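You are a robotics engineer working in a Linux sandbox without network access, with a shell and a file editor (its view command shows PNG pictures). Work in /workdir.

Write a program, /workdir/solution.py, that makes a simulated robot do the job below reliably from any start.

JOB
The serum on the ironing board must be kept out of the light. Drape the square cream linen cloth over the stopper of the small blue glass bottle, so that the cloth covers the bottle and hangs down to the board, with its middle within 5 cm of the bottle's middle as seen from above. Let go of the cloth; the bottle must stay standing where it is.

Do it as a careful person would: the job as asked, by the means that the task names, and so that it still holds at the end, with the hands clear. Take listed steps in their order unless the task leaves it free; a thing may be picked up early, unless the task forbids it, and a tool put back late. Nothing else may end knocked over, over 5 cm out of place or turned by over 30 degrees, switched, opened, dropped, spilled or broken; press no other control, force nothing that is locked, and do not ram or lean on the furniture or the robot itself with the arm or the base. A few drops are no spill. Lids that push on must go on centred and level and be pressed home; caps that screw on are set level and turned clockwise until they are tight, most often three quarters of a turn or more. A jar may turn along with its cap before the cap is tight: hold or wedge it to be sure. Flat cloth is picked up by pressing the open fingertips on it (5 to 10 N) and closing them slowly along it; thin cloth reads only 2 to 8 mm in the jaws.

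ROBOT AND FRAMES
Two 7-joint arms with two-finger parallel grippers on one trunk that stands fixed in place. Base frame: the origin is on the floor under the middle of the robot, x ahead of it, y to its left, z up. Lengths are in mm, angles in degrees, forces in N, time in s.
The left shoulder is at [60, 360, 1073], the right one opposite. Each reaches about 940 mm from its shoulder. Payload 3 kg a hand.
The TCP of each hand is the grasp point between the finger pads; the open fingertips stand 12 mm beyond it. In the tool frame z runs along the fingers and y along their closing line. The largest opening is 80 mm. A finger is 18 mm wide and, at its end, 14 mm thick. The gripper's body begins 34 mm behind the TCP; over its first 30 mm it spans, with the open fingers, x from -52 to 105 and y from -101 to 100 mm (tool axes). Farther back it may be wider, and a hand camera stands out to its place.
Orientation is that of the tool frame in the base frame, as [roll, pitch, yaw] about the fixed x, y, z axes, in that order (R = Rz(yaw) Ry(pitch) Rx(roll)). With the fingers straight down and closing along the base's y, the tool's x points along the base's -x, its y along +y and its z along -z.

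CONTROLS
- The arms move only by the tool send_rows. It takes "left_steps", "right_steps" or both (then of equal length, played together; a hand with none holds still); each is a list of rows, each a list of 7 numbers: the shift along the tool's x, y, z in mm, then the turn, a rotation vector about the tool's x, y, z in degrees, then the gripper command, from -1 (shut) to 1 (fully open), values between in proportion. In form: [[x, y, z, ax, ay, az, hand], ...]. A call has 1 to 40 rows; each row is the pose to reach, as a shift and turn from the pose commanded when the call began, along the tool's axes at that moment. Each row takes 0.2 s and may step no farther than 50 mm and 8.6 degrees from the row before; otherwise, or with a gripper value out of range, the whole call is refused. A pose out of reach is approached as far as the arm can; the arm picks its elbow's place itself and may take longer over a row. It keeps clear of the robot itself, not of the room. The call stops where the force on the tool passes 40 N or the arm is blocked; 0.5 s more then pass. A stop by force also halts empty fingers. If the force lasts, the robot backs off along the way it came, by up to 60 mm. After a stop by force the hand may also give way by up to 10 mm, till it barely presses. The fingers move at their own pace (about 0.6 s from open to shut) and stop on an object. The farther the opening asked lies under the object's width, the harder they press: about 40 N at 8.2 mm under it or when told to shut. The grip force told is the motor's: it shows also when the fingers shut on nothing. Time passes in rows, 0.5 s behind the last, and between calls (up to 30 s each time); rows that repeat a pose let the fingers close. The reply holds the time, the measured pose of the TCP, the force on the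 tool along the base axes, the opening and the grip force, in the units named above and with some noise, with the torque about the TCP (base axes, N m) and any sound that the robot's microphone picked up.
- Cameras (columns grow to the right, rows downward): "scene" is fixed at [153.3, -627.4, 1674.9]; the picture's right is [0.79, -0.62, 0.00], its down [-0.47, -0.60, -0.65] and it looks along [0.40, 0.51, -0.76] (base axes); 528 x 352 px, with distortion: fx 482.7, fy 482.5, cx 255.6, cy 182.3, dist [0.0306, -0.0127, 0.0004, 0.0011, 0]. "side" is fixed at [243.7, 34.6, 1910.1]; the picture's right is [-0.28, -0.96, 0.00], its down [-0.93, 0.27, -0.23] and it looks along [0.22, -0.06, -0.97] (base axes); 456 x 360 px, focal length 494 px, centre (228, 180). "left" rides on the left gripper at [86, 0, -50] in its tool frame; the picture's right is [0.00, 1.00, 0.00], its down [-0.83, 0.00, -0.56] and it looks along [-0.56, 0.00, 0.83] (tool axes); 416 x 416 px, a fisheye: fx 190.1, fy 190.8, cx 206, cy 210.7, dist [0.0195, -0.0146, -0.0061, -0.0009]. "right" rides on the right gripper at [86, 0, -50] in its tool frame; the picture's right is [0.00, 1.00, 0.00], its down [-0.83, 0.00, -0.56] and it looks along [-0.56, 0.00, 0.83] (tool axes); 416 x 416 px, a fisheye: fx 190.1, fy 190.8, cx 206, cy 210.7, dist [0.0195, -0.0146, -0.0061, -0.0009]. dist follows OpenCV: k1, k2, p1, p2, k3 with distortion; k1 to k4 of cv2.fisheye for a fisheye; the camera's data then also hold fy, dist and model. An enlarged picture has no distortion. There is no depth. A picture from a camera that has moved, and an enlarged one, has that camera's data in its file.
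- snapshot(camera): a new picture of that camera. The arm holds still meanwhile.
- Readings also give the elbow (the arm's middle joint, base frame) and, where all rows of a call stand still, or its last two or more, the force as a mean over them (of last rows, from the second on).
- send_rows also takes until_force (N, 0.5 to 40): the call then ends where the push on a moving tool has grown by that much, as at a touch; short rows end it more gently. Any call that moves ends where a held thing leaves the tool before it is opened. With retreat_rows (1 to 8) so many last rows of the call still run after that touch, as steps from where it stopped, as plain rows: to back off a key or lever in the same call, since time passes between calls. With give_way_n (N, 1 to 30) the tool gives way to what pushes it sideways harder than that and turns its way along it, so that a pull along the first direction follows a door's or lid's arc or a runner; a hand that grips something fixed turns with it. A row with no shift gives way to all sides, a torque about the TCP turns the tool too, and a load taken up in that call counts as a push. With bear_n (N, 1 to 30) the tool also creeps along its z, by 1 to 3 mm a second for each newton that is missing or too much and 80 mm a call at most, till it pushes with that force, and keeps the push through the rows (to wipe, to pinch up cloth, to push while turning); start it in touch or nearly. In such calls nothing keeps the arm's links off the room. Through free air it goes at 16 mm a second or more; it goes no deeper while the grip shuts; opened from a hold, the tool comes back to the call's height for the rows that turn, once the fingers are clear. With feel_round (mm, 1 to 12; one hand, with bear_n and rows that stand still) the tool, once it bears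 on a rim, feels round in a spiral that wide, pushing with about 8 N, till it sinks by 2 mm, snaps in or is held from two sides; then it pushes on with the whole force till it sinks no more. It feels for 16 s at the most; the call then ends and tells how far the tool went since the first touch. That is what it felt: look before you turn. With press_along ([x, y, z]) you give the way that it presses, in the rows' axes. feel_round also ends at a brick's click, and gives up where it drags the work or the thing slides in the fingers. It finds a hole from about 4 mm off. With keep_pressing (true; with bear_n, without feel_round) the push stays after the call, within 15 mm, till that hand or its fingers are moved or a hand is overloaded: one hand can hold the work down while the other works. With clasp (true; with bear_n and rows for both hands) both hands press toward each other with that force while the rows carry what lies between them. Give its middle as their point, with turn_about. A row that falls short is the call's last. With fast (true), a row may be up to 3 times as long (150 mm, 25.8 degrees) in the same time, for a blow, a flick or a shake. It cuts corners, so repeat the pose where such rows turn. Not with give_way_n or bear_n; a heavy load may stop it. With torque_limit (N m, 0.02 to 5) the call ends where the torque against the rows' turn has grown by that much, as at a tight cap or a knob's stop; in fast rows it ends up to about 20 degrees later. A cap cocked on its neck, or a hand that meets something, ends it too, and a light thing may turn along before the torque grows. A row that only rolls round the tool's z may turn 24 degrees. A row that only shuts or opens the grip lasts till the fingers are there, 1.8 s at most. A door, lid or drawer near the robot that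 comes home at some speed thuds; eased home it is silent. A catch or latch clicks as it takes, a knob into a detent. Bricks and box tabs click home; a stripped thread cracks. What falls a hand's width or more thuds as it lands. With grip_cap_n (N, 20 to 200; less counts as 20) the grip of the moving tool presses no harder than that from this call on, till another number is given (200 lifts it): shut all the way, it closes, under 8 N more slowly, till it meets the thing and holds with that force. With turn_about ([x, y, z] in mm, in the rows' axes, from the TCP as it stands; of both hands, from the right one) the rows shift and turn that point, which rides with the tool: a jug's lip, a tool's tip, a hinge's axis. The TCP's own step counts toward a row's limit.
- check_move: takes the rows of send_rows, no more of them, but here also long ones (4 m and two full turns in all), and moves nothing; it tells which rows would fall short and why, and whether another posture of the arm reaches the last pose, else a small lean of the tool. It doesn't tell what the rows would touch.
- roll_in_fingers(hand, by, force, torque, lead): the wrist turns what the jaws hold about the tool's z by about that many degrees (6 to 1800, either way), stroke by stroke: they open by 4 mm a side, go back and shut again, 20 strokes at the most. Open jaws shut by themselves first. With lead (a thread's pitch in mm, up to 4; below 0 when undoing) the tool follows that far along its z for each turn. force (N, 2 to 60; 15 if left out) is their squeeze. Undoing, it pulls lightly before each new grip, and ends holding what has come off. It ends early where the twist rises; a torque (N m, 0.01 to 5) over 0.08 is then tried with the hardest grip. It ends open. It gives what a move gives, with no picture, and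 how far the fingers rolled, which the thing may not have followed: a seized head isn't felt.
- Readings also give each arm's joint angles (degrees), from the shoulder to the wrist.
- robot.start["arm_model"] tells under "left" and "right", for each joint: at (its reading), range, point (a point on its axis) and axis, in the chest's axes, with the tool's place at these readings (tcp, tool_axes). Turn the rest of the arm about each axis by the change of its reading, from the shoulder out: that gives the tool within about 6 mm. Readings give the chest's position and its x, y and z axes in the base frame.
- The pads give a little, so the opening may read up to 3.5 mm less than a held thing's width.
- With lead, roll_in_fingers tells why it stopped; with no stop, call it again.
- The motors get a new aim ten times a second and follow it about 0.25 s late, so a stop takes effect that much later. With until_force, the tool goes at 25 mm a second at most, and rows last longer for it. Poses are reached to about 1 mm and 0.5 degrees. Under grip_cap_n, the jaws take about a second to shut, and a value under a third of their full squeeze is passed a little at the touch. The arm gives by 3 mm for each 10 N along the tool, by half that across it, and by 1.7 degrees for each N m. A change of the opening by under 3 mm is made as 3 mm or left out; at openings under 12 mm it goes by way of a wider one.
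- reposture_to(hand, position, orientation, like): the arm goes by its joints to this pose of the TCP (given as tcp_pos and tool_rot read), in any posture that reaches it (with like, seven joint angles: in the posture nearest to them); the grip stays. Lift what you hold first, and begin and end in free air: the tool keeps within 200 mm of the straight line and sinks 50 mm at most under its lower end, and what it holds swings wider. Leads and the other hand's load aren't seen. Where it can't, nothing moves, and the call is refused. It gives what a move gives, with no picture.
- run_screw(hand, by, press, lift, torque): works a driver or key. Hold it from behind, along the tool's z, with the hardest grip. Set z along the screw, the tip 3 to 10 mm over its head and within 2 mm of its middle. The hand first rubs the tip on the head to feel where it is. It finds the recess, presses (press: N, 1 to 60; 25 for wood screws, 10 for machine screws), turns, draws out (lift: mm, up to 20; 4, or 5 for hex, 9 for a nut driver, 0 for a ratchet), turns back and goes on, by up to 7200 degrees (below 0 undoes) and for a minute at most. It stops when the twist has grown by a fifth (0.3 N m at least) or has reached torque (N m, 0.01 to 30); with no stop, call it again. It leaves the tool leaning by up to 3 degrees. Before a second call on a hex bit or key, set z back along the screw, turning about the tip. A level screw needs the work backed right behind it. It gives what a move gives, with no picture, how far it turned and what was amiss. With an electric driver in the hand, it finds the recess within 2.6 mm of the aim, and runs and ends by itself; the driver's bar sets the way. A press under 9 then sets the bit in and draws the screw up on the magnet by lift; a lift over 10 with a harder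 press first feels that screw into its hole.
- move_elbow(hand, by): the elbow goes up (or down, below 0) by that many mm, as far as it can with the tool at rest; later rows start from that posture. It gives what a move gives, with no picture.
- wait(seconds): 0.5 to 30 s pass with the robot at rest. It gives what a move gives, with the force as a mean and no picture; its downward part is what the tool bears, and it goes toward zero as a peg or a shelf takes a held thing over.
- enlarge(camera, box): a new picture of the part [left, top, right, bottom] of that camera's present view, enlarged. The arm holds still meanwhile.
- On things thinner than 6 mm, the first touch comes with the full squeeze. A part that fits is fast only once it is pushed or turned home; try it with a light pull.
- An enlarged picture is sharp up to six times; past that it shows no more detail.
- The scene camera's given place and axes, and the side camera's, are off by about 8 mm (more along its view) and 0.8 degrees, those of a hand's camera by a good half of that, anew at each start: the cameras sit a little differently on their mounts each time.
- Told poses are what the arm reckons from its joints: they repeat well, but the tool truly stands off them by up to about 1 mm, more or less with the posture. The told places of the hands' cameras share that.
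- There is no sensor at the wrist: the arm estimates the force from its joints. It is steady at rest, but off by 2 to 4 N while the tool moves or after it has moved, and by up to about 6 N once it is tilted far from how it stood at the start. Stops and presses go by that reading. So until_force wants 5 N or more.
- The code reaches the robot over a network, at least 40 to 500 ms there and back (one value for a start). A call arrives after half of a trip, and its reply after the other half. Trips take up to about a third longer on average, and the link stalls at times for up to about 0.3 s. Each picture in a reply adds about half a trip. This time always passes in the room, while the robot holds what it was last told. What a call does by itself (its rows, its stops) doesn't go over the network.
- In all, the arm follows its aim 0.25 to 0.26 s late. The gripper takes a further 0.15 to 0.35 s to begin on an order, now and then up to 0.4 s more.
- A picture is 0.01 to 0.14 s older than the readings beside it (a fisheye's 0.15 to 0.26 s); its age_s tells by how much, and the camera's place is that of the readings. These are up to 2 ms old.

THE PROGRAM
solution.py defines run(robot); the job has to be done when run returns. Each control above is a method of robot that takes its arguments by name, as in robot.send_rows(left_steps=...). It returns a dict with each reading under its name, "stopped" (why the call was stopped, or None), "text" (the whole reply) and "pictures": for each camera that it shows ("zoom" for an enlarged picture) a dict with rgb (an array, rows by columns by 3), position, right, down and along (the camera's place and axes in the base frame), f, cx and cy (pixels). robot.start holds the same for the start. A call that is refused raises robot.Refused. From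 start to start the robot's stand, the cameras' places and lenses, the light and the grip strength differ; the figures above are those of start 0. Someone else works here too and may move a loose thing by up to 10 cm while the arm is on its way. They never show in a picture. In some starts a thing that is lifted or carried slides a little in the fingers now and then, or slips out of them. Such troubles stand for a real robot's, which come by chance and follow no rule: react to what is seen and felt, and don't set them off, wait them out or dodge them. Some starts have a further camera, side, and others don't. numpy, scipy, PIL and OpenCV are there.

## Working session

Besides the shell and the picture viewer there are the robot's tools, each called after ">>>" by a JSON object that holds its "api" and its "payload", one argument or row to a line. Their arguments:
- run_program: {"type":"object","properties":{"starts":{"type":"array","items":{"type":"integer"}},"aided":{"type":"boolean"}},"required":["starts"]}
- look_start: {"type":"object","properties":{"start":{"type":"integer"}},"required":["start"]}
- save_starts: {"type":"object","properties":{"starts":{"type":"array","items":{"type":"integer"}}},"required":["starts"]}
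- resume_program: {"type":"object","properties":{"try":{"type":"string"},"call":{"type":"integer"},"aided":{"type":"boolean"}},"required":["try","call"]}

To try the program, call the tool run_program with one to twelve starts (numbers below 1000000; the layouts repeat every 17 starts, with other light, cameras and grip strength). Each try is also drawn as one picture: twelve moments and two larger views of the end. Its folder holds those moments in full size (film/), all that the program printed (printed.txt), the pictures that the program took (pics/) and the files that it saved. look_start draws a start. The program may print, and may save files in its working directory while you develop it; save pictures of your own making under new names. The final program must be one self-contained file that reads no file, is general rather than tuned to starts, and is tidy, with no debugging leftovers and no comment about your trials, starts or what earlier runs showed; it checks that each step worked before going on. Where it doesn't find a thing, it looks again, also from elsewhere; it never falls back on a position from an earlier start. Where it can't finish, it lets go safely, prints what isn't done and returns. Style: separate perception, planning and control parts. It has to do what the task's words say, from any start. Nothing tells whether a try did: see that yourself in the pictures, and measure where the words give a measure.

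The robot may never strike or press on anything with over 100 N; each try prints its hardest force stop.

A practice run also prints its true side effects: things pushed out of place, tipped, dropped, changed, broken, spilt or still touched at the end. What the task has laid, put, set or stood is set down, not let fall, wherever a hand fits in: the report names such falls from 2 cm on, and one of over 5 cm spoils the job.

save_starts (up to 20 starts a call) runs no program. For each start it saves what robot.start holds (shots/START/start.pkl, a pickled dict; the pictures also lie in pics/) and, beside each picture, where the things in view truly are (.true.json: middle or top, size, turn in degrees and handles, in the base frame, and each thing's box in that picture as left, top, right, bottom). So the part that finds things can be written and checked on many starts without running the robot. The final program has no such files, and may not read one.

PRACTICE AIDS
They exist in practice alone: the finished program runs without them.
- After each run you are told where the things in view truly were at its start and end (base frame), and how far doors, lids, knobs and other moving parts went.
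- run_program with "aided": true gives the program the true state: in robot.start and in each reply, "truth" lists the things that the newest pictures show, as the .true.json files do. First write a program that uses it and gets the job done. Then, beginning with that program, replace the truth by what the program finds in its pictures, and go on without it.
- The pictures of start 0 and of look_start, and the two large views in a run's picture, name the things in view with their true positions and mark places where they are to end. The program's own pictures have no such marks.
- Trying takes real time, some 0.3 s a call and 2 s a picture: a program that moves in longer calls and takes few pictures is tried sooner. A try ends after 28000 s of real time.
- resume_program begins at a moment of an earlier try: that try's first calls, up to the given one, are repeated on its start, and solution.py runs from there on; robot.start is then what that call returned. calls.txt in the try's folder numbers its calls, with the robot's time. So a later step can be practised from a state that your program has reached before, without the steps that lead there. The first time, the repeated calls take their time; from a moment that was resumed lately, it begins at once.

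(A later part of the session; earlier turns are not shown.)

```bash
cd /workdir; cat dev/main.py
```

```text
"""Drape the linen cloth over the serum bottle.

The left hand pinches the cloth near the edge that faces the bottle, lifts that
edge, draws it over the stopper and lays it down on the far side, while the right
hand's camera watches the trailing edge. Lengths are in mm and angles in degrees,
in the robot's base frame; a "height" is measured from the board's top.
"""
import itertools
from dataclasses import dataclass

import cv2
import numpy as np
from scipy import ndimage
from scipy.spatial.transform import Rotation

HANDS = ("left", "right")

# The bottle.
BOTTLE_RADIUS = 19.0
BOTTLE_HEIGHT = 74.0
BOTTLE_CENTROID = 30.0      # height of the middle of its silhouette

# What the hands keep out of.
CLOTHES = ((5.0, 262.0), (66.0, 163.0))   # (beyond the board's middle line, height of the hem)
IRON = ((0.0, 62.0), (40.0, 135.0))       # (beyond the iron's near side, height of the top)
MARGIN = 9.0

# The gripper.
FINGERTIP = 12.0            # from the TCP to the fingertips
FULL_OPENING = 80.0
CAMERA_IN_TOOL = np.array([86.0, 0.0, -50.0])

# Pinching and draping.
PINCH_OPENING = 64.0
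PINCH_INSET = 42.0          # from the cloth's edge to the middle of the pinch
PINCH_FORCE = 7.0
PINCH_SHIFT = 0.0
HELD_WIDTH = 0.7            # jaws that read less than this are empty
LEAN = 15.0                 # the wrist leans back, away from the hanging clothes
HOVER_HEIGHT = 60.0
CARRY_HEIGHT = 155.0
TRAIL = 108.0               # from the trailing edge to the bottle when laying begins
LAY_REACH = 78.0            # from the bottle to the pinch when it is let go
LAY_HEIGHT = 60.0
WATCH_HEIGHT = 290.0
CENTRED = 35.0              # accepted offset of the cloth's seen middle
MAX_ROUNDS = 10


class Trouble(Exception):
    """A step did not work; the job starts another round from a new look."""


def unit(vector):
    return vector / np.linalg.norm(vector)


def across(direction):
    """The horizontal direction a quarter turn to the left of this one."""
    return np.array([-direction[1], direction[0]])


# --------------------------------------------------------------------------------------
# Perception
# --------------------------------------------------------------------------------------

CELL = 2.5
GRID = np.stack(np.meshgrid(np.arange(200.0, 950.0, CELL), np.arange(-650.0, 600.0, CELL),
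                            indexing="ij"), axis=-1)


class View:
    """One picture: its camera model, its colour measures and what hides parts of it."""

    def __init__(self, name, picture, readings):
        self.on_hand = name in HANDS
        self.origin = np.array(picture["position"], float)
        self.axes = np.array([picture[key] for key in ("right", "down", "along")], float)
        self.focal = np.array([picture["f"], picture.get("fy", picture["f"])], float)
        self.centre = np.array([picture["cx"], picture["cy"]], float)
        self.fisheye = picture.get("model") == "fisheye"
        self.dist = np.array(picture.get("dist", np.zeros(5)), float)
        self.arms = [arm_capsules(readings, hand) for hand in HANDS if hand != name]

        rgb = np.asarray(picture["rgb"], np.float32)
        self.grey = rgb.mean(axis=2)
        red, green, blue = np.log(cv2.GaussianBlur(rgb, (0, 0), 0.8) + 2.0).transpose(2, 0, 1)
        self.light = green
        # Shadows are both warmer and darker than lit board: the last term cancels them.
        self.cream = (red + green) / 2 - blue + 0.12 * green
        self.usable = self._usable_pixels() & (green > np.log(14.0))
        neutral = self.usable & (green > np.log(60.0))
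        blueness, tealness = (shade - np.median(shade[neutral]) if neutral.any() else shade
                              for shade in (blue - green, green - red))
        self.blue = self.usable & (blueness > 0.24)
        self.teal = self.usable & (tealness > 0.25) & ~self.blue

    def _usable_pixels(self):
        """Leaves out a hand camera's dark rim and the part that shows its own gripper."""
        if not self.on_hand:
            return np.ones(self.grey.shape, bool)
        rows, columns = np.indices(self.grey.shape)
        offset = np.stack([columns, rows], axis=-1) - self.centre
        rays = self.rays(offset.reshape(-1, 2) + self.centre) @ self.axes.T
        above_fingers = (rays[:, 1] < 0.25 * rays[:, 2]).reshape(self.grey.shape)
        return above_fingers & (np.linalg.norm(offset, axis=-1) < min(self.grey.shape) / 2 - 10)

    def _distort(self, angle):
        """Distance from the picture's centre, in focal lengths, of a ray at this angle."""
        if self.fisheye:
            return angle * np.polyval([*self.dist[3::-1], 1.0], angle ** 2)
        radius = np.tan(angle)
        return radius * np.polyval([self.dist[1], self.dist[0], 1.0], radius ** 2)

    def project(self, points):
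        local = (points - self.origin) @ self.axes.T
        radius = np.linalg.norm(local[..., :2], axis=-1, keepdims=True) + 1e-9
        angle = np.minimum(np.arctan2(radius, local[..., 2:]), 1.4)
        return self.centre + self.focal * local[..., :2] / radius * self._distort(angle)

    def rays(self, pixels):
        flat = (np.asarray(pixels, float) - self.centre) / self.focal
        radius = np.linalg.norm(flat, axis=-1, keepdims=True) + 1e-9
        angles = np.linspace(0.0, 1.4 if self.fisheye else 0.9, 400)
        angle = np.interp(radius, self._distort(angles), angles)
        return np.concatenate([flat / radius * np.sin(angle), np.cos(angle)], axis=-1) @ self.axes

    def sample(self, image, points):
        """The image's values where a two-dimensional array of points appears in it."""
        pixels = self.project(points).astype(np.float32)
        return cv2.remap(image.astype(np.float32), pixels, None, cv2.INTER_LINEAR)

    def sees(self, points):
        """Which points lie in the usable part of the picture with no arm before them."""
        seen = self.sample(self.usable, points) > 0.99
        offsets = points - self.origin
        lengths = np.linalg.norm(offsets, axis=-1)
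        for centre, radius in itertools.chain(*self.arms):
            along = offsets @ (centre - self.origin) / lengths
            off_ray = np.sum((centre - self.origin) ** 2) - along ** 2
            seen &= (along < 0) | (along > lengths + radius) | (off_ray > radius ** 2)
        return seen

    def blue_blobs(self, least=10):
        """Each blue patch as (ray through its middle, its width in radians)."""
        _, _, stats, middles = cv2.connectedComponentsWithStats(self.blue.astype(np.uint8))
        return [(self.rays(middle), np.sqrt(area) / self.focal[0])
                for area, middle in zip(stats[1:, cv2.CC_STAT_AREA], middles[1:]) if area >= least]


def arm_capsules(readings, hand):
    """Spheres that enclose a hand and its forearm."""
    pose = read_pose(readings, hand)
    in_tool = [((0, 0, -10), 45), ((0, 70, -65), 50), ((0, -70, -65), 50), ((0, 0, -75), 60),
               (CAMERA_IN_TOOL, 35), ((0, 0, -140), 60), ((0, 0, -200), 75), ((0, 0, -255), 65)]
    spheres = [(pose.apply(point), radius) for point, radius in in_tool]
    wrist, elbow = pose.apply((0, 0, -207)), np.array(readings[hand + "_elbow"], float)
    return spheres + [(wrist + (elbow - wrist) * share, 100) for share in np.linspace(0.2, 1, 5)]


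def plane(z):
    """The grid's points on a level plane."""
    return np.concatenate([GRID, np.full(GRID.shape[:2] + (1,), z)], axis=-1)


def disc(radius):
    size = 2 * int(round(radius / CELL)) + 1
    return cv2.getStructuringElement(cv2.MORPH_ELLIPSE, (size, size))


def morph(mask, operation, radius):
    return cv2.morphologyEx(mask.astype(np.uint8), operation, disc(radius)) > 0


def largest_part(mask):
    labels, count = ndimage.label(mask)
    return labels == 1 + np.argmax(np.bincount(labels.ravel())[1:]) if count else mask


def hull(mask):
    filled = np.zeros(mask.shape, np.uint8)
    if mask.any():
        cv2.fillConvexPoly(filled, cv2.convexHull(cv2.findNonZero(mask.astype(np.uint8))), 1)
    return filled > 0


def covers(mask, points):
    """Whether the mask is set at these (x, y) points."""
    cells = np.round((np.asarray(points) - GRID[0, 0]) / CELL).astype(int)
    cells = np.clip(cells, 0, np.array(mask.shape) - 1)
    return mask[cells[..., 0], cells[..., 1]]


def meeting_point(sightings):
    """The point nearest to all (view, ray) pairs."""
    normals = [np.eye(3) - np.outer(ray, ray) for _, ray in sightings]
    pulls = [normal @ view.origin for normal, (view, _) in zip(normals, sightings)]
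    return np.linalg.lstsq(sum(normals), sum(pulls), rcond=None)[0]


def bottle_candidates(views):
    """Places where several cameras see a blue thing of the bottle's size, best first."""
    blobs = [(view, ray, width) for view in views for ray, width in view.blue_blobs()]

    def fits(blob, point):
        view, ray, width = blob
        reach = (point - view.origin) @ ray
        miss = np.linalg.norm(point - view.origin - reach * ray)
        return miss < 10 + 0.025 * reach and 28 < width * reach < 70

    found = []
    for first, second in itertools.combinations(blobs, 2):
        if first[0] is second[0] or abs(first[1] @ second[1]) > 0.98:
            continue
        point = meeting_point([first[:2], second[:2]])
        in_reach = 250 < point[0] < 900 and abs(point[1]) < 550 and 600 < point[2] < 1150
        if in_reach and fits(first, point) and fits(second, point):
            support = [blob[:2] for blob in blobs if fits(blob, point)]
            close = [sighting for sighting in support if sighting[0].on_hand]
            found.append((len(support) + len(close), meeting_point(close if len(close) > 1 else support)))
    return [point for _, point in sorted(found, key=lambda entry: -entry[0])]


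def split_surface(view, z, seed):
    """Tell bare board from cream cloth on the plane z; the seed is mostly bare board.

    Returns the masks (seen, bare, cream). The board's colour is followed as a smooth
    function of place, since the light on it is uneven.
    """
    points = plane(z)
    seen = view.sees(points)
    cream, light = (cv2.GaussianBlur(view.sample(image, points), (0, 0), 0.8)
                    for image in (view.cream, view.light))
    start = seed & seen & (view.sample(view.blue | view.teal, points) < 0.01)
    if start.sum() < 400:
        return (np.zeros_like(seen),) * 3
    lit = seen & (np.abs(light - np.median(light[start]) + 0.1) < 0.55)
    x, y = ((GRID - GRID[start].mean(axis=0)) / 300.0).transpose(2, 0, 1)
    terms = np.stack([np.ones_like(x), x, y, x * x, x * y, y * y], axis=-1)
    excess = cream - np.percentile(cream[start], 25)
    for _ in range(4):
        labels, _ = ndimage.label(morph(lit & (np.abs(excess) < 0.035), cv2.MORPH_OPEN, 7.5))
        bare = np.isin(labels, labels[start & (labels > 0)])
        if not bare.any():
            return (np.zeros_like(seen),) * 3
        known = terms[bare]
        stiffness = np.diag([0, 1, 1, 5, 5, 5]) * 0.002 * len(known)
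        excess = cream - terms @ np.linalg.solve(known.T @ known + stiffness, known.T @ cream[bare])
    return seen, bare, seen & (excess > 0.05)


@dataclass
class Board:
    z: float
    top: np.ndarray         # mask on GRID
    near: float             # x of the long edges
    far: float
    iron: float             # y of the iron's near side

    @property
    def middle(self):
        return (self.near + self.far) / 2


def find_board(views, bottle):
    """The board that a bottle with its centroid at this point stands on, or None."""
    z = bottle[2] - BOTTLE_CENTROID
    seed = np.linalg.norm(GRID - bottle[:2], axis=-1) < 110
    views = [view for view in views if view.on_hand]
    bare = largest_part(np.any([split_surface(view, z, seed)[1] for view in views], axis=0))
    if bare.sum() * CELL ** 2 < 40000:
        return None
    x, y = GRID[..., 0], GRID[..., 1]
    columns = bare.any(axis=0) & (np.abs(y[0] - bottle[1]) < 450)
    near = np.median(np.where(bare, x, np.inf).min(axis=0)[columns])
    far = np.median(np.where(bare, x, -np.inf).max(axis=0)[columns])
    end = np.median(np.where(bare, y, -np.inf).max(axis=1)[bare.any(axis=1)])
    between = (x >= near) & (x <= far)
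    top = hull(bare & between & (y <= end))
    overhead = min(views, key=lambda view: abs(view.origin[1] - end))
    teal = morph(overhead.sample(overhead.teal, plane(z)) > 0.5, cv2.MORPH_OPEN, 5)
    teal = y[teal & between & (y > bottle[1])]
    return Board(z, top, near, far, teal.min() if len(teal) > 200 else end)


class Cloth:
    """The cloth's outline on the board."""

    def __init__(self, mask):
        self.mask = mask
        self.points = GRID[mask]
        self.area = len(self.points) * CELL ** 2
        self.middle = self.points.mean(axis=0)

    def axis(self, towards):
        """The outward direction of the edge that best faces this way."""
        corners = cv2.boxPoints(cv2.minAreaRect(self.points.astype(np.float32)))
        sides = [unit(side) for side in (np.roll(corners, 1, axis=0) - corners).astype(float)]
        return max(sides, key=lambda side: side @ towards)

    def edge(self, outward):
        """The two corners of the edge that faces this way."""
        return np.array([self.points[np.argmax(self.points @ (outward + side * across(outward)))]
                         for side in (-1, 1)])

    def rim(self, start, outward):
        """The last point of the cloth on the line through start, going outward."""
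        line = start + np.outer(np.arange(-200.0, 200.0), outward)
        inside = line[covers(self.mask, line)]
        return inside[-1] if len(inside) else None


def find_cloth(views, board, footprint=False):
    """The cloth as these views show it, or None.

    Where views overlap, the first one counts. With footprint, a place is cloth only
    if no view denies it, which removes the parallax of raised folds.
    """
    inside = morph(board.top, cv2.MORPH_ERODE, 7.5)
    decided, cloth = np.zeros_like(inside), np.zeros_like(inside)
    for view in views:
        seen, _, cream = split_surface(view, board.z, inside)
        cloth |= cream & ~decided
        if footprint:
            cloth &= cream | ~seen
        decided |= seen
    cloth = morph(cloth & inside, cv2.MORPH_CLOSE, 2.5)
    cloth = largest_part(morph(cloth, cv2.MORPH_OPEN, 5))
    if cloth.sum() * CELL ** 2 < 6000:
        return None
    return Cloth(ndimage.binary_fill_holes(cloth | (hull(cloth) & ~decided)))


def sight_bottle(views, board):
    """The most complete sight of blue on the board: (place, width in mm), or None."""
    sights = []
    for view in views:
        for ray, width in view.blue_blobs(least=4):
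            if ray[2] > -0.1:
                continue
            foot, middle = (view.origin + ray * (board.z + height - view.origin[2]) / ray[2]
                            for height in (0.0, BOTTLE_CENTROID))
            size = width * np.linalg.norm(middle - view.origin)
            if size < 75 and (covers(board.top, foot[:2]) or size > 30 and covers(board.top, middle[:2])):
< truncated lines 346-520 >
... {**self.readings, **reply}
            views.append(View(camera, reply["pictures"][camera], self.readings))
        return views

    def _send(self, steps, **options):
        """Play (pose, opening) steps for each hand; returns why they were stopped, if so."""
        for first in range(0, max(map(len, steps.values())), 40):
            rows = {}
            for hand, hand_steps in steps.items():
                now = self.pose(hand)
                back = now.rotation.inv()
                rows[hand + "_steps"] = [
                    [*back.apply(pose.position - now.position).tolist(),
                     *(back * pose.rotation).as_rotvec(degrees=True).tolist(),
                     float(np.clip(2 * opening / FULL_OPENING - 1, -1, 1))]
                    for pose, opening in hand_steps[first:first + 40]]
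                self.opening[hand] = hand_steps[-1][1]
            self.readings = self.robot.send_rows(**rows, **options)
            if self.readings["stopped"]:
                return self.readings["stopped"]
        return None

    def _steps(self, hand, path, stride, opening=None):
        opening = self.opening[hand] if opening is None else opening
        steps, last = [], self.pose(hand)
        for pose in path:
            shift, turn = last.distance(pose)
            count = int(max(shift / stride, turn / 6.0)) + 1
            steps += [(last.towards(pose, (index + 1) / count), opening) for index in range(count)]
            last = pose
        return steps

    def move(self, paths, stride=28.0, opening=None, **options):
        """Take each named hand through its poses, and make sure that it arrives."""
        steps = {hand: self._steps(hand, path, stride, opening) for hand, path in paths.items()}
        longest = max(map(len, steps.values()))
        stopped = self._send({hand: rows + rows[-1:] * (longest - len(rows))
                              for hand, rows in steps.items()}, **options)
        if stopped:
            raise Trouble(stopped)
        for hand, path in paths.items():
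            shift, turn = self.pose(hand).distance(path[-1])
            if shift > 12 or turn > 6:
                raise Trouble(f"the {hand} hand fell short of its goal")

    def grip(self, hand, opening):
        self._send({hand: [(self.pose(hand), opening)] * 2})

    def touch(self, hand, pose):
        """Lower the fingertips onto the surface expected at this pose; returns its z."""
        self.move({hand: [pose.raised(24.0)]}, stride=14.0)
        for _ in range(3):
            stopped = self._send({hand: self._steps(hand, [pose.raised(-22.0)], 4.0)}, until_force=6.0)
            now = self.pose(hand)
            if not stopped:
                break
            if now.position[2] < pose.position[2] + 16.0:
                return now.apply([(side * 9.0, 0, FINGERTIP) for side in (-1, 1)])[:, 2].min()
        raise Trouble("the board was not felt where it was seen")

    def pinch(self, hand):
        """Press on the cloth and close the fingers slowly along it."""
        pose, wide = self.pose(hand), self.opening[hand]
        openings = [wide] * 3 + list(np.arange(wide - 7.0, 11.0, -7.0)) + [0.0] * 3
        self._send({hand: [(pose, opening) for opening in openings]}, bear_n=PINCH_FORCE)
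        if not self.holds(hand):
            raise Trouble("the pinch caught no cloth")

    def spread(self, hand):
        """Open the fingers along the board, which smooths out the pinched fold."""
        pose = self.pose(hand)
        openings = [0.0] * 2 + list(np.arange(16.0, FULL_OPENING + 1, 16.0))
        self._send({hand: [(pose, opening) for opening in openings]}, bear_n=4.0)


# --------------------------------------------------------------------------------------
# The job
# --------------------------------------------------------------------------------------

class Job:
    def __init__(self, robot):
        self.robot = robot
        self.arms = Arms(robot)
        self.board = None
        self.bottle = None      # (x, y) where it was last seen
        self.side = None        # length of the cloth's edge
        self.watch = None       # each hand's pose for looking at the board

    # ---- looking

    def recognise(self, views):
        """Find bottle, board and cloth together; returns the cloth, or None."""
        close = sorted((view for view in views if view.on_hand), key=lambda view: view.origin[1])
        for point in bottle_candidates(views)[:4]:
            board = find_board(views, point)
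            cloth = board and find_cloth(close, board)
            if cloth:
                self.board, self.bottle, self.side = board, point[:2], np.sqrt(cloth.area)
                self.watch = {"left": watch_pose(board, point[1] + 60.0),
                              "right": watch_pose(board, cloth.middle[1] - 170.0)}
                return cloth
        return None

    def search(self):
        """Find the things in the first pictures, or else from other places."""
        start = self.robot.start
        if self.recognise([View(name, picture, start) for name, picture in start["pictures"].items()]):
            return
        home = {hand: self.arms.pose(hand).position for hand in HANDS}
        for y_left, y_right, lean in ((200, -200, 10), (320, -60, 10), (60, -320, 10), (200, -200, 25)):
            paths = {}
            for hand, y in zip(HANDS, (y_left, y_right)):
                now = self.arms.pose(hand).position
                paths[hand] = [Pose(np.array([400.0, now[1], now[2]]), pointing(0, lean)),
                               Pose(np.array([400.0, y, max(home[hand][2], 1180.0)]), pointing(0, lean))]
            self.arms.move(paths)
            if self.recognise(self.arms.look(*start["pictures"])):
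                return
        raise Trouble("the bottle and the cloth were not found")

    def withdraw(self):
        """Bring both hands to their watch poses: up off the board, back from the clothes, across."""
        paths = {}
        for hand, goal in self.watch.items():
            now = self.arms.pose(hand)
            shift, turn = now.distance(goal)
            if shift < 5 and turn < 3:
                continue
            up = now.raised(max(0.0, self.board.z + CARRY_HEIGHT - now.position[2]))
            back = Pose(np.array([min(goal.position[0], up.position[0]), *up.position[1:]]), up.rotation)
            paths[hand] = [up, back, goal]
        if paths:
            self.arms.move(paths)

    def track_bottle(self, views):
        """Follow the bottle; a part of it counts only if it shows that the bottle was moved."""
        sight = sight_bottle(views, self.board)
        if sight and (sight[1] > 31 or sight[1] > 15 and np.linalg.norm(sight[0] - self.bottle) > 45):
            self.bottle = sight[0]
        return sight

    def survey(self):
        """Look from the watch poses, and from nearby if need be; returns the views and the cloth."""
        self.withdraw()
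        for shift in (0.0, 70.0, -70.0):
            if shift:
                self.arms.move({hand: [Pose(pose.position + (-30.0, shift, 0.0), pose.rotation)]
                                for hand, pose in self.watch.items()})
            views = self.arms.look("right", "left")
            self.track_bottle(views)
            cloth = find_cloth(views, self.board, footprint=True)
            if cloth:
                return views, cloth
        raise Trouble("the cloth is not on the board")

    # ---- steps

    def take(self, hand, cloth, plan):
        """Pinch the cloth where plan(cloth) says, checking from just above that nothing moved."""
        other = HANDS[1 - HANDS.index(hand)]
        pose = plan(cloth)
        if pose is None:
            raise Trouble("there is no room to pinch the cloth")
        now = self.arms.pose(hand)
        above = pose.raised(CARRY_HEIGHT - 25.0)
        before = Pose(np.array([min(now.position[0], above.position[0]), *above.position[1:]]), pose.rotation)
        self.arms.move({hand: [before, pose.raised(HOVER_HEIGHT + 30.0), pose.raised(HOVER_HEIGHT)]},
                       opening=PINCH_OPENING)
        views = self.arms.look(hand, other)
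        self.track_bottle(views)
        cloth = find_cloth(views, self.board)
        closer = cloth and plan(cloth)
        if closer is None or pose.distance(closer)[0] > 45:
            raise Trouble("the cloth or the bottle has moved")
        self.arms.move({hand: [closer.raised(HOVER_HEIGHT)]})
        self.board.z = self.arms.touch(hand, closer)
        self.arms.pinch(hand)

    def plan_leading_pinch(self, cloth, turns=(0, 12, -12, 24, -24)):
        return plan_pinch(cloth, cloth.axis(self.bottle - cloth.middle), self.board, self.bottle, turns)

    def carry(self, hand, paths, **options):
        self.arms.move({hand: paths}, **options)
        if not self.arms.holds(hand):
            raise Trouble("the cloth slipped out of the fingers")

    def carry_to(self, place, direction):
        pose = carry_pose(self.board, self.bottle, place, CARRY_HEIGHT, direction)
        if pose is None:
            raise Trouble("there is no room to carry the cloth")
        self.carry("left", [pose], stride=13.0)

    def fingertips(self, hand):
        return self.arms.pose(hand).apply((0, 0, FINGERTIP))[:2]

    def drape(self, cloth):
        """Draw the cloth over the bottle by its leading edge and lay it down."""
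        self.take("left", cloth, self.plan_leading_pinch)
        direction = cloth.axis(self.bottle - cloth.middle)
        ahead = min((self.fingertips("left") - self.bottle) @ direction, -120.0)
        aside = np.clip((self.fingertips("left") - self.bottle) @ across(direction), -70, 70)
        self.carry_to(self.fingertips("left") + direction * (ahead - (self.fingertips("left") - self.bottle) @ direction)
                      - aside * across(direction) * SIDE_GAIN, direction)
        for _ in range(5):
            views = self.arms.look("right", "left")
            self.track_bottle(views[1:])
            hanging = find_cloth(views[:1], self.board)
            if hanging is None:
                raise Trouble("the cloth's trailing edge was not seen")
            trailing = hanging.edge(-direction).mean(axis=0)
            gap = np.linalg.norm(self.bottle - trailing) - TRAIL
            along = (self.fingertips("left") - self.bottle) @ direction
            DEBUG('drag', trailing=trailing, bottle=self.bottle, gap=gap, along=along)
            if gap < 8 or along > 30:
                break
            direction = unit(self.bottle - trailing)
            along += gap if gap < 80 else gap - 50
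            self.carry_to(self.bottle + direction * min(along, 35.0), direction)
        path = plan_lay(self.board, self.bottle, direction, self.fingertips("left"))
        self.carry("left", path[:2], stride=10.0)
        self.carry("left", path[2:], stride=10.0, until_force=9.0)
        DEBUG('laid', tips=self.fingertips("left"), z=self.arms.pose("left").position[2] - self.board.z)
        self.arms.grip("left", 30.0)

    def draw_back(self, cloth):
        """Pull the cloth away from the bottle by its trailing edge, so that it lies flat again."""
        away = np.array([0.0, -1.0])

        def plan(cloth):
            corners = cloth.edge(away)
            outward = across(unit(corners[0] - corners[1]))
            outward = outward * np.sign(outward @ away)
            return plan_pinch(cloth, outward, self.board, self.bottle, (0, 20, -20, 40, -40, 60, -60, 80, -80))

        self.take("right", cloth, plan)
        goal = np.array([self.board.middle - 10.0, self.bottle[1] - self.side + PINCH_INSET - 105.0])
        goal[1] = min(goal[1], self.fingertips("right")[1] - 30.0)
        down = hand_at(self.board, goal, 0.0, 0.0, LEAN)
        lifted = self.arms.pose("right").raised(25.0)
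        halfway = Pose((lifted.position + down.raised(25.0).position) / 2, lifted.rotation)
        self.carry("right", [lifted, halfway, down.raised(25.0)], stride=11.0)
        self.arms.touch("right", down)
        self.arms.spread("right")

    def faults(self, views, cloth):
        """What is wrong with the drape, as a list of phrases."""
        offset = np.linalg.norm(cloth.middle - self.bottle)
        if offset > 2 * CENTRED:
            return ["the cloth is not over the bottle"]
        left = self.watch["left"]
        self.arms.move({"left": [Pose(left.position - (0.0, 50.0, 0.0), left.rotation)]})
        views = views + self.arms.look("left")
        peak = height_at(views[-2:], self.board, self.bottle)
        self.arms.move({"left": [oblique_pose(self.board, self.bottle, -60.0, 250.0, 250.0)]})
        views += self.arms.look("left")
        sight = self.track_bottle(views)
        outline = find_cloth(views, self.board, footprint=True) or cloth
        offset = np.linalg.norm(outline.middle - self.bottle)
        DEBUG('check', peak=peak, sight=sight, middle=outline.middle - self.bottle, area=outline.area)
        faults = []
        if sight:
            faults.append("a part of the bottle is uncovered")
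        if offset > CENTRED:
            faults.append(f"the cloth's middle is {offset:.0f} mm from the bottle's")
        if peak is not None and peak < BOTTLE_HEIGHT - 18:
            faults.append("the cloth does not rest on the stopper")
        return faults

    def let_go(self):
        """Lower anything held towards the board, open the hands and take them away."""
        for hand in HANDS:
            if self.arms.opening[hand] == 0:
                self.arms.grip(hand, PINCH_OPENING)

    def work(self):
        """Returns what is left undone: nothing if the job is done."""
        self.search()
        self.withdraw()
        self.recognise(self.arms.look("right", "left"))
        faults = ["the cloth is not over the bottle"]
        drawn_back = False
        for rounds_left in range(MAX_ROUNDS, -1, -1):
            try:
                views, cloth = self.survey()
                faults = self.faults(views, cloth)
                if not faults or not rounds_left:
                    break
                flat = cloth.area > 0.8 * self.side ** 2 or drawn_back
                DEBUG('round', area=cloth.area / self.side ** 2, faults=faults, side=self.side, z=self.board.z)
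                drawn_back = not (flat and self.plan_leading_pinch(cloth))
                if drawn_back:
                    self.withdraw()
                    self.draw_back(cloth)
                else:
                    self.drape(cloth)
            except Trouble as trouble:
                print(f"Trying again: {trouble}.")
                self.let_go()
        return faults

SIDE_GAIN = 1.0
def DEBUG(*a, **k): pass


def run(robot):
    job = Job(robot)
    try:
        faults = job.work()
    except (Trouble, robot.Refused) as trouble:
        faults = [str(trouble)]
    print("Not done: " + "; ".join(faults) + "." if faults else "Done: the cloth covers the bottle.")
```

```bash
cd /workdir; cat dev/wrap.py; cat dev/var.py; cat dev/build.sh; cat dev/res.py; ls runs; ls runs/007*; python3 dev/res.py 007
```

```text
# ======== development wrapper ========
import json as _json, traceback as _tb, zlib as _zlib
_run = run
class _Spy:
    def __init__(s, robot):
        s._r = robot; s.start = robot.start; s.Refused = robot.Refused; s.truth = {}; s._note(robot.start); s.last = robot.start; s.n = 0; s.hook = None
    def _note(s, rep):
        t = rep.get('truth')
        if t:
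            if isinstance(t, dict): t = t.get('things', t)
            for x in t: s.truth[x['name']] = x
    def __getattr__(s, name):
        f = getattr(s._r, name)
        def call(**k):
            if s.hook: k = s.hook(name, k) or k
            rep = f(**k); s._note(rep); s.last = rep; s.n += 1
            return rep
        return call
def _js(o):
    if isinstance(o, (np.ndarray, np.floating, np.integer, np.bool_)): return np.round(np.asarray(o, float), 2).tolist()
    return str(o)
def run(robot):
    spy = _Spy(robot); g = globals()
    def log(tag, **k):
        with open('log.txt', 'a') as f:
            f.write(_json.dumps(dict(tag=tag, n=spy.n, t=spy.last.get('time'), w=[spy.last.get(h + '_grip_width') for h in HANDS], cloth=spy.truth.get('linen guest cloth'),
                                     tb=(spy.truth.get('serum bottle') or {}).get('centre'), **k), default=_js) + '\n')
    g['DEBUG'] = log
    g['print'] = lambda *a: log('print', msg=' '.join(map(str, a)))
    rng = np.random.default_rng(_zlib.crc32(repr([robot.start['left_tcp_pos'], robot.start['right_tcp_pos'], robot.start['pictures']['scene']['rgb'][50, 50].tolist()]).encode()))
    var = _variant(rng, spy) or {}
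    g.update(var); log('VAR', var=var)
    try:
        _run(spy)
        if g.get('INSPECT'): _inspect(spy, log)
    except Exception:
        log('CRASH', msg=_tb.format_exc()); raise
_jobs = []
_init = Job.__init__
def _keep(self, robot): _init(self, robot); _jobs.append(self)
Job.__init__ = _keep
def _inspect(spy, log):
    j = _jobs[-1]; b = j.board; j.withdraw(); out = []
    def cam(heading, dist, h, lean):
        R = pointing(heading, lean); a = np.radians(heading)
        return Pose(np.array([j.bottle[0] - dist * np.cos(a), j.bottle[1] - dist * np.sin(a), b.z + h]) - R.apply(CAMERA_IN_TOOL), R)
    def count(v):
        P = np.array([[*(j.bottle + r * np.array([np.cos(a), np.sin(a)])), b.z + h] for a in np.linspace(0, 6.28, 12) for r, h in ((24, -3), (24, 45), (12, 70))])
        m = np.zeros(v.grey.shape, np.uint8); cv2.fillConvexPoly(m, cv2.convexHull(v.project(P).astype(np.int32)), 1)
        return int((v.blue & (m > 0)).sum())
    j.arms.move({'left': [cam(-50, 300, 190, 25), cam(-45, 290, 130, 30)], 'right': [cam(90, 330, 200, 30), cam(90, 290, 90, 35)]})
    out += [count(v) for v in j.arms.look('left', 'right')]
    log('inspect', blue=out)
def _variant(rng, spy):
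    return dict(INSPECT=True)
cd /workdir; cat dev/main.py dev/wrap.py dev/var.py > solution.py; python3 -c "import ast;ast.parse(open('solution.py').read())"
import sys,json,glob,numpy as np
r=lambda a:np.round(a).astype(int).tolist()
for d in sorted(glob.glob(f'runs/{sys.argv[1]}_start*'),key=lambda d:int(d.split('start')[1].split('_')[0])):
    f=glob.glob(d+'/log.txt')
    if not f: print(d,'nolog'); continue
    o=d.split('_')[1][5:]+' '
    for l in open(f[0]):
        e=json.loads(l); c=e['cloth']; B=np.array(e['tb'][:2]) if e['tb'] else None; t=e['tag']
        if t=='VAR': o+=str([round(v,1) if isinstance(v,float) else v for k,v in e['var'].items() if k!='INSPECT'])
        elif t=='round': o+='\n   #%d R a%.2f %s'%(e['n'],e['area'],'' if 'not over' in e['faults'][0] else e['faults'])
        elif t=='drag':
            o+=' d(g%d@%d'%(e['gap'],e['along'])
            if c: k=np.array(c['own_corners'])[:,:2]; o+=' e%s'%r(np.array(e['trailing'])-(k[0]+k[3])/2)
            o+=')'
        elif t=='laid': o+=' laid z%d'%e['z']
        elif t=='check':
            o+=' CHK pk%s s%s m%s'%(e['peak'],e['sight'] and round(e['sight'][1]),r(e['middle']))
            if c: k=np.array(c['own_corners'])[:,:2]-B; o+=' TRUE%s top%d op%.2f tr%s'%(r(np.array(c['centre'][:2])-B),c['top_z']-879,c['lies_open'],r((k[0]+k[3])/2))
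        elif t=='print': o+=' <%s t%d>'%(e['msg'][:70].replace('Trying again','TA').replace('Done: the cloth covers the bottle.','Done'),e['t'])
        elif t=='inspect': o+=' blue%s'%e['blue']
        else: o+=' %s %s'%(t,{k:v for k,v in e.items() if k not in('tag','n','t','w','cloth','tb')})
    print(o)
002_start0
003_start0
003_start6
003_start9
004_start1
004_start10
004_start11
004_start12
004_start13
004_start14
004_start2
004_start3
004_start4
004_start5
004_start7
004_start8
005_start1
005_start10
005_start11
005_start12
005_start13
005_start14
005_start2
005_start3
005_start4
005_start5
005_start7
005_start8
007_start101
007_start102
007_start103
007_start104
007_start105
007_start106
runs/007_start101:
calls.txt
film
film.png
log.txt
pics
printed.txt
solution.py

runs/007_start102:
calls.txt
film
film.png
log.txt
pics
printed.txt
solution.py

runs/007_start103:
calls.txt
film
film.png
log.txt
pics
printed.txt
solution.py

runs/007_start104:
calls.txt
film
film.png
log.txt
pics
printed.txt
solution.py

runs/007_start105:
calls.txt
film
film.png
log.txt
pics
printed.txt
solution.py

runs/007_start106:
calls.txt
film
film.png
log.txt
pics
printed.txt
solution.pyTraceback (most recent call last):
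  File "/workdir/dev/res.py", line 19, in <module>
    elif t=='print': o+=' <%s t%d>'%(e['msg'][:70].replace('Trying again','TA').replace('Done: the cloth covers the bottle.','Done'),e['t'])
                        ~~~~~~~~~~~^~~~~~~~~~~~~~~~~~~~~~~~~~~~~~~~~~~~~~~~~~~~~~~~~~~~~~~~~~~~~~~~~~~~~~~~~~~~~~~~~~~~~~~~~~~~~~~~~~~~~~~~~
TypeError: %d format: a real number is required, not NoneType
```

```bash
cd /workdir; sed -n 340,525p dev/main.py
```

```text
                continue
            foot, middle = (view.origin + ray * (board.z + height - view.origin[2]) / ray[2]
                            for height in (0.0, BOTTLE_CENTROID))
            size = width * np.linalg.norm(middle - view.origin)
            if size < 75 and (covers(board.top, foot[:2]) or size > 30 and covers(board.top, middle[:2])):
                sights.append((size > 31, -ray[2] if size > 31 else size, middle[:2], size))
    return max(sights, key=lambda sight: sight[:2])[2:] if sights else None


def height_at(views, board, place):
    """Height of the textured surface over a place, by matching two views; None if unsure."""
    offsets = np.stack(np.meshgrid(*[np.arange(-18.0, 19.0)] * 2), axis=-1)
    heights = np.arange(0.0, 130.0, 2.0)
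    details = [view.grey - cv2.GaussianBlur(view.grey, (0, 0), 3.0) for view in views]
    scores = []
    for height in heights:
        patch = np.concatenate([place + offsets, np.full((37, 37, 1), board.z + height)], axis=-1)
        first, second = (view.sample(detail, patch).ravel() for view, detail in zip(views, details))
        scores.append(first @ second / (np.linalg.norm(first) * np.linalg.norm(second) + 1e-6))
    return heights[np.argmax(scores)] if max(scores) > 0.5 else None


# --------------------------------------------------------------------------------------
# Planning
# --------------------------------------------------------------------------------------

@dataclass
class Pose:
    position: np.ndarray
    rotation: Rotation

    def apply(self, points):
        return self.position + self.rotation.apply(points)

    def raised(self, by):
        return Pose(self.position + (0.0, 0.0, by), self.rotation)

    def distance(self, other):
        """How far (mm) and by how much of a turn (degrees) the other pose is away."""
        turn = (self.rotation.inv() * other.rotation).magnitude()
        return np.linalg.norm(other.position - self.position), np.degrees(turn)

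    def towards(self, other, share):
        turn = (self.rotation.inv() * other.rotation).as_rotvec()
        return Pose(self.position + share * (other.position - self.position),
                    self.rotation * Rotation.from_rotvec(share * turn))


def read_pose(readings, hand):
    return Pose(np.array(readings[hand + "_tcp_pos"], float),
                Rotation.from_euler("xyz", readings[hand + "_tool_rot"], degrees=True))


def pointing(heading, lean):
    """Fingers down, then leaning forward; at heading 0 they close along y, camera behind."""
    return Rotation.from_euler("yz", [180.0 - lean, heading], degrees=True)


def hand_at(board, place, height, heading=0.0, lean=0.0):
    """The pose with the fingertips at this height over an (x, y) place."""
    rotation = pointing(heading, lean)
    return Pose(np.array([*place, board.z + height]) - rotation.apply((0, 0, FINGERTIP)), rotation)


def closing_heading(direction):
    """The heading at which the fingers close along this direction."""
    return (np.degrees(np.arctan2(direction[1], direction[0])) % 180.0) - 90.0


def hand_points():
    """Points all over the gripper's body, its camera and the wrist, in the tool frame."""
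    def box(*spans):
        return np.stack(np.meshgrid(*[np.linspace(*span) for span in spans]), axis=-1).reshape(-1, 3)
    ring = [(np.cos(angle), np.sin(angle)) for angle in np.linspace(0, 2 * np.pi, 16, endpoint=False)]
    return np.concatenate([
        box((-32, 32, 5), (-101, 101, 15), (-100, -34, 3)),
        box((-52, -52, 1), (-80, 20, 5), (-100, -55, 2)),
        box((67, 105, 3), (-19, 19, 3), (-70, -34, 2)),
        [(48 * cos, 48 * sin, z) for cos, sin in ring for z in np.linspace(-290, -100, 8)]])


HAND_POINTS = hand_points()


def is_clear(pose, board, bottle):
    """Whether the hand keeps its margin from the board, the bottle, the iron and the clothes."""
    x, y, z = pose.apply(HAND_POINTS).T
    height = z - board.z
    beside_bottle = np.hypot(x - bottle[0], y - bottle[1]) - BOTTLE_RADIUS
    gaps = [height, np.maximum(beside_bottle - 3.0, height - BOTTLE_HEIGHT - 5.0)]
    gaps += [np.maximum(board.iron + beyond - y, height - top) for beyond, top in IRON]
    gaps += [np.maximum(board.middle + beyond - x, hem - height) for beyond, hem in CLOTHES]
    return np.min(gaps) >= MARGIN


def watch_pose(board, y):
    """High over the board's near half, with the camera looking across the whole width."""
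    return hand_at(board, (board.middle - 80.0, y), WATCH_HEIGHT)


def oblique_pose(board, target, heading, distance, height):
    """A pose whose camera looks at a place on the board from this heading."""
    rotation = pointing(heading, LEAN)
    back = -distance * np.array([np.cos(np.radians(heading)), np.sin(np.radians(heading))])
    return Pose(np.array([*(target + back), board.z + height]) - rotation.apply(CAMERA_IN_TOOL), rotation)


def plan_pinch(cloth, outward, board, bottle, turns):
    """The clear pose nearest to the middle of this edge with both fingertips on the cloth."""
    middle = cloth.edge(outward).mean(axis=0)
    options = itertools.product(range(-70, 71, 10), turns, (0, 8, 16), (LEAN, LEAN + 3, LEAN - 8))

    def cost(option):
        aside, turn, deeper, lean = option
        return abs(aside) + 0.8 * abs(turn) + 1.5 * deeper + abs(lean - LEAN)

    for aside, turn, deeper, lean in sorted(options, key=cost):
        rim = cloth.rim(middle + aside * across(outward), outward)
        if rim is None:
            continue
        inset = PINCH_INSET - PINCH_OPENING / 2 * (1 - np.cos(np.radians(turn))) * 0.5 + deeper
        place = rim - inset * outward
        pose = hand_at(board, place, 0.0, closing_heading(outward) + turn, lean)
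        tips = pose.apply([(0, side * PINCH_OPENING / 2, FINGERTIP) for side in (-1, 0, 1)])[:, :2]
        off_bottle = np.linalg.norm(tips - bottle, axis=1).min() > BOTTLE_RADIUS + 35
        if off_bottle and covers(cloth.mask, tips).all() and is_clear(pose.raised(3.0), board, bottle):
            return pose
    return None


def carry_pose(board, bottle, place, height, direction):
    """The hand over this place, leaning back just as far as the clothes require."""
    for lean in np.arange(LEAN, 61.0, 3.0):
        pose = hand_at(board, place, height, closing_heading(direction), lean)
        if is_clear(pose, board, bottle):
            return pose
    return None


def plan_lay(board, bottle, direction, start):
    """An arc from start, over the stopper, down to the lowest clear place beyond the bottle."""
    begin = (start - bottle) @ direction
    options = itertools.product(np.arange(LAY_REACH, 50.0, -6.0), np.arange(LAY_HEIGHT, 140.0, 8.0))
    for reach, height in sorted(options, key=lambda option: option[1] - option[0]):
        path = [carry_pose(board, bottle, bottle + direction * (begin + (reach - begin) * np.sin(angle)),
                           height + (CARRY_HEIGHT - height) * np.cos(angle) * LAY_ROUND
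                           + (CARRY_HEIGHT - height) * (1 - np.sin(angle)) * (1 - LAY_ROUND), direction)
                for angle in np.radians([15, 30, 45, 60, 75, 90])]
        if all(pose is not None for pose in path):
            return path
    raise Trouble("there is no room to lay the cloth beyond the bottle")

LAY_ROUND = 0.7

# --------------------------------------------------------------------------------------
# Control
# --------------------------------------------------------------------------------------

class Arms:
    """Moves the two hands and keeps the latest readings."""

    def __init__(self, robot):
        self.robot = robot
        self.readings = robot.start
        self.opening = {hand: self.width(hand) for hand in HANDS}

    def pose(self, hand):
        return read_pose(self.readings, hand)

    def width(self, hand):
        return self.readings[hand + "_grip_width"]

    def holds(self, hand):
        return self.opening[hand] == 0 and self.width(hand) > HELD_WIDTH

    def look(self, *cameras):
        views = []
        for camera in cameras:
            reply = self.robot.snapshot(camera=camera)
            self.readings = {**self.readings, **reply}
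            views.append(View(camera, reply["pictures"][camera], self.readings))
        return views

    def _send(self, steps, **options):
        """Play (pose, opening) steps for each hand; returns why they were stopped, if so."""
        for first in range(0, max(map(len, steps.values())), 40):
```

```bash
cd /workdir; sed -i "s/,e\['t'\])$/,e['t'] or -1)/" dev/res.py; python3 dev/res.py 007; cat runs/007_start103/calls.txt | cut -c1-200
```

```text
101 []
   #5 R a0.95  d(g119@-134 e[-2, -7]) d(g50@-65 e[-2, -6]) d(g2@-15 e[-2, -5]) laid z71 CHK pk68.0 sNone m[-2, -18] TRUE[-2, 8] top76 op0.50 tr[24, -84] <Done t-1> blue[0, 0]
102 []
   #5 R a0.97  d(g126@-134 e[-4, -5]) d(g43@-58 e[-3, -6]) d(g0@-14 e[-1, -6]) laid z72 CHK pk74.0 sNone m[28, -15] TRUE[10, 13] top77 op0.54 tr[42, -84] <Done t-1> CRASH {'msg': 'Traceback (most recent call last):\n  File "solution.py", line 866, in run\n    if g.get(\'INSPECT\'): _inspect(spy, log)\n                         ~~~~~~~~^^^^^^^^^^\n  File "solution.py", line 882, in _inspect\n    j.arms.move({\'left\': [cam(-50, 300, 190, 25), cam(-45, 290, 130, 30)], \'right\': [cam(90, 330, 200, 30), cam(90, 290, 90, 35)]})\n    ~~~~~~~~~~~^^^^^^^^^^^^^^^^^^^^^^^^^^^^^^^^^^^^^^^^^^^^^^^^^^^^^^^^^^^^^^^^^^^^^^^^^^^^^^^^^^^^^^^^^^^^^^^^^^^^^^^^^^^^^^^^^^^^\n  File "solution.py", line 562, in move\n    raise Trouble(f"the {hand} hand fell short of its goal")\n<run_path>.Trouble: the right hand fell short of its goal\n'}
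103 []
   #5 R a0.98  d(g130@-135 e[-4, 2]) d(g41@-54 e[-5, 2]) d(g-1@-13 e[-8, -1]) laid z71 CHK pk60.0 sNone m[-26, -24] TRUE[10, 16] top83 op0.61 tr[50, -78]
   #31 R a0.51 ["the cloth's middle is 35 mm from the bottle's"]
   #46 R a0.42  d(g83@-169 e[10, -43]) d(g35@-138 e[3, -27]) <TA: there is no room to carry the cloth. t-1>
   #63 R a0.20  <TA: the right hand fell short of its goal. t105> <TA: the right hand fell short of its goal. t106> <TA: the right hand fell short of its goal. t107> <TA: the right hand fell short of its goal. t108> <TA: the right hand fell short of its goal. t109> <TA: the right hand fell short of its goal. t109> <TA: the right hand fell short of its goal. t110> <TA: the right hand fell short of its goal. t111> <Not done: the cloth is not over the bottle. t111> CRASH {'msg': 'Traceback (most recent call last):\n  File "solution.py", line 866, in run\n    if g.get(\'INSPECT\'): _inspect(spy, log)\n                         ~~~~~~~~^^^^^^^^^^\n  File "solution.py", line 874, in _inspect\n    j = _jobs[-1]; b = j.board; j.withdraw(); out = []\n                                ~~~~~~~~~~^^\n  File "solution.py", line 651, in withdraw\n    self.arms.move(paths)\n    ~~~~~~~~~~~~~~^^^^^^^\n  File "solution.py", line 562, in move\n    raise Trouble(f"the {hand} hand fell short of its goal")\n<run_path>.Trouble: the right hand fell short of its goal\n'}
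104 []
   #5 R a0.97  d(g121@-142 e[-3, 2]) d(g44@-72 e[-5, 2]) d(g-5@-26 e[-4, 0]) laid z71 CHK pk76.0 sNone m[19, -1] TRUE[6, 19] top75 op0.59 tr[43, -78] <Done t-1> blue[0, 0]
105 []
   #5 R a0.93  d(g108@-135 e[-1, 0]) d(g47@-81 e[-3, 3]) d(g0@-34 e[-3, 2]) laid z71 CHK pk56.0 sNone m[4, -7] TRUE[-2, 12] top76 op0.58 tr[16, -94] <Done t-1> CRASH {'msg': 'Traceback (most recent call last):\n  File "solution.py", line 866, in run\n    if g.get(\'INSPECT\'): _inspect(spy, log)\n                         ~~~~~~~~^^^^^^^^^^\n  File "solution.py", line 882, in _inspect\n    j.arms.move({\'left\': [cam(-50, 300, 190, 25), cam(-45, 290, 130, 30)], \'right\': [cam(90, 330, 200, 30), cam(90, 290, 90, 35)]})\n    ~~~~~~~~~~~^^^^^^^^^^^^^^^^^^^^^^^^^^^^^^^^^^^^^^^^^^^^^^^^^^^^^^^^^^^^^^^^^^^^^^^^^^^^^^^^^^^^^^^^^^^^^^^^^^^^^^^^^^^^^^^^^^^^\n  File "solution.py", line 562, in move\n    raise Trouble(f"the {hand} hand fell short of its goal")\n<run_path>.Trouble: the right hand fell short of its goal\n'}
106 []
   #6 R a0.98  d(g148@-155 e[1, 2]) d(g40@-56 e[1, 0]) d(g-2@-16 e[0, -1]) laid z69 CHK pk72.0 sNone m[21, -13] TRUE[10, 29] top78 op0.57 tr[41, -68] <Done t-1> blue[0, 1]
1 2.9 s send_rows
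2 3.0 s snapshot
3 3.2 s snapshot
4 3.8 s snapshot
5 4.0 s snapshot
6 8.1 s send_rows
7 8.2 s snapshot
8 8.4 s snapshot
9 9.6 s send_rows
10 10.8 s send_rows
11 12.7 s send_rows
12 19.1 s send_rows
13 22.2 s send_rows
14 22.3 s snapshot
15 22.5 s snapshot
16 24.7 s send_rows
17 24.8 s snapshot
18 25.0 s snapshot
19 26.6 s send_rows
20 26.7 s snapshot
21 26.9 s snapshot
22 28.9 s send_rows
23 33.0 s send_rows
24 34.6 s send_rows
25 37.2 s send_rows
26 37.3 s snapshot
27 37.5 s snapshot
28 38.8 s send_rows
29 38.9 s snapshot
30 41.8 s send_rows
31 41.9 s snapshot
32 45.7 s send_rows
33 50.0 s send_rows
34 50.1 s snapshot
35 50.3 s snapshot
36 52.7 s send_rows
37 53.9 s send_rows
38 56.0 s send_rows
39 60.0 s send_rows
40 66.4 s send_rows
41 67.2 s send_rows
42 69.4 s send_rows
43 71.6 s send_rows
44 75.2 s send_rows
45 75.3 s snapshot
46 75.5 s snapshot
47 79.7 s send_rows
48 79.8 s snapshot
49 80.0 s snapshot
50 81.0 s send_rows
51 82.2 s send_rows
52 84.4 s send_rows
53 91.3 s send_rows
54 94.3 s send_rows
55 94.5 s snapshot
56 94.7 s snapshot
57 96.3 s send_rows
58 96.4 s snapshot
59 96.6 s snapshot
60 98.4 s send_rows
61 101.6 s send_rows
62 101.7 s snapshot
63 101.9 s snapshot
64 105.8 s send_rows
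65 106.6 s send_rows
66 107.4 s send_rows
67 108.2 s send_rows
68 109.0 s send_rows
69 109.9 s send_rows
70 110.7 s send_rows
71 111.5 s send_rows
72 112.3 s send_rows
```

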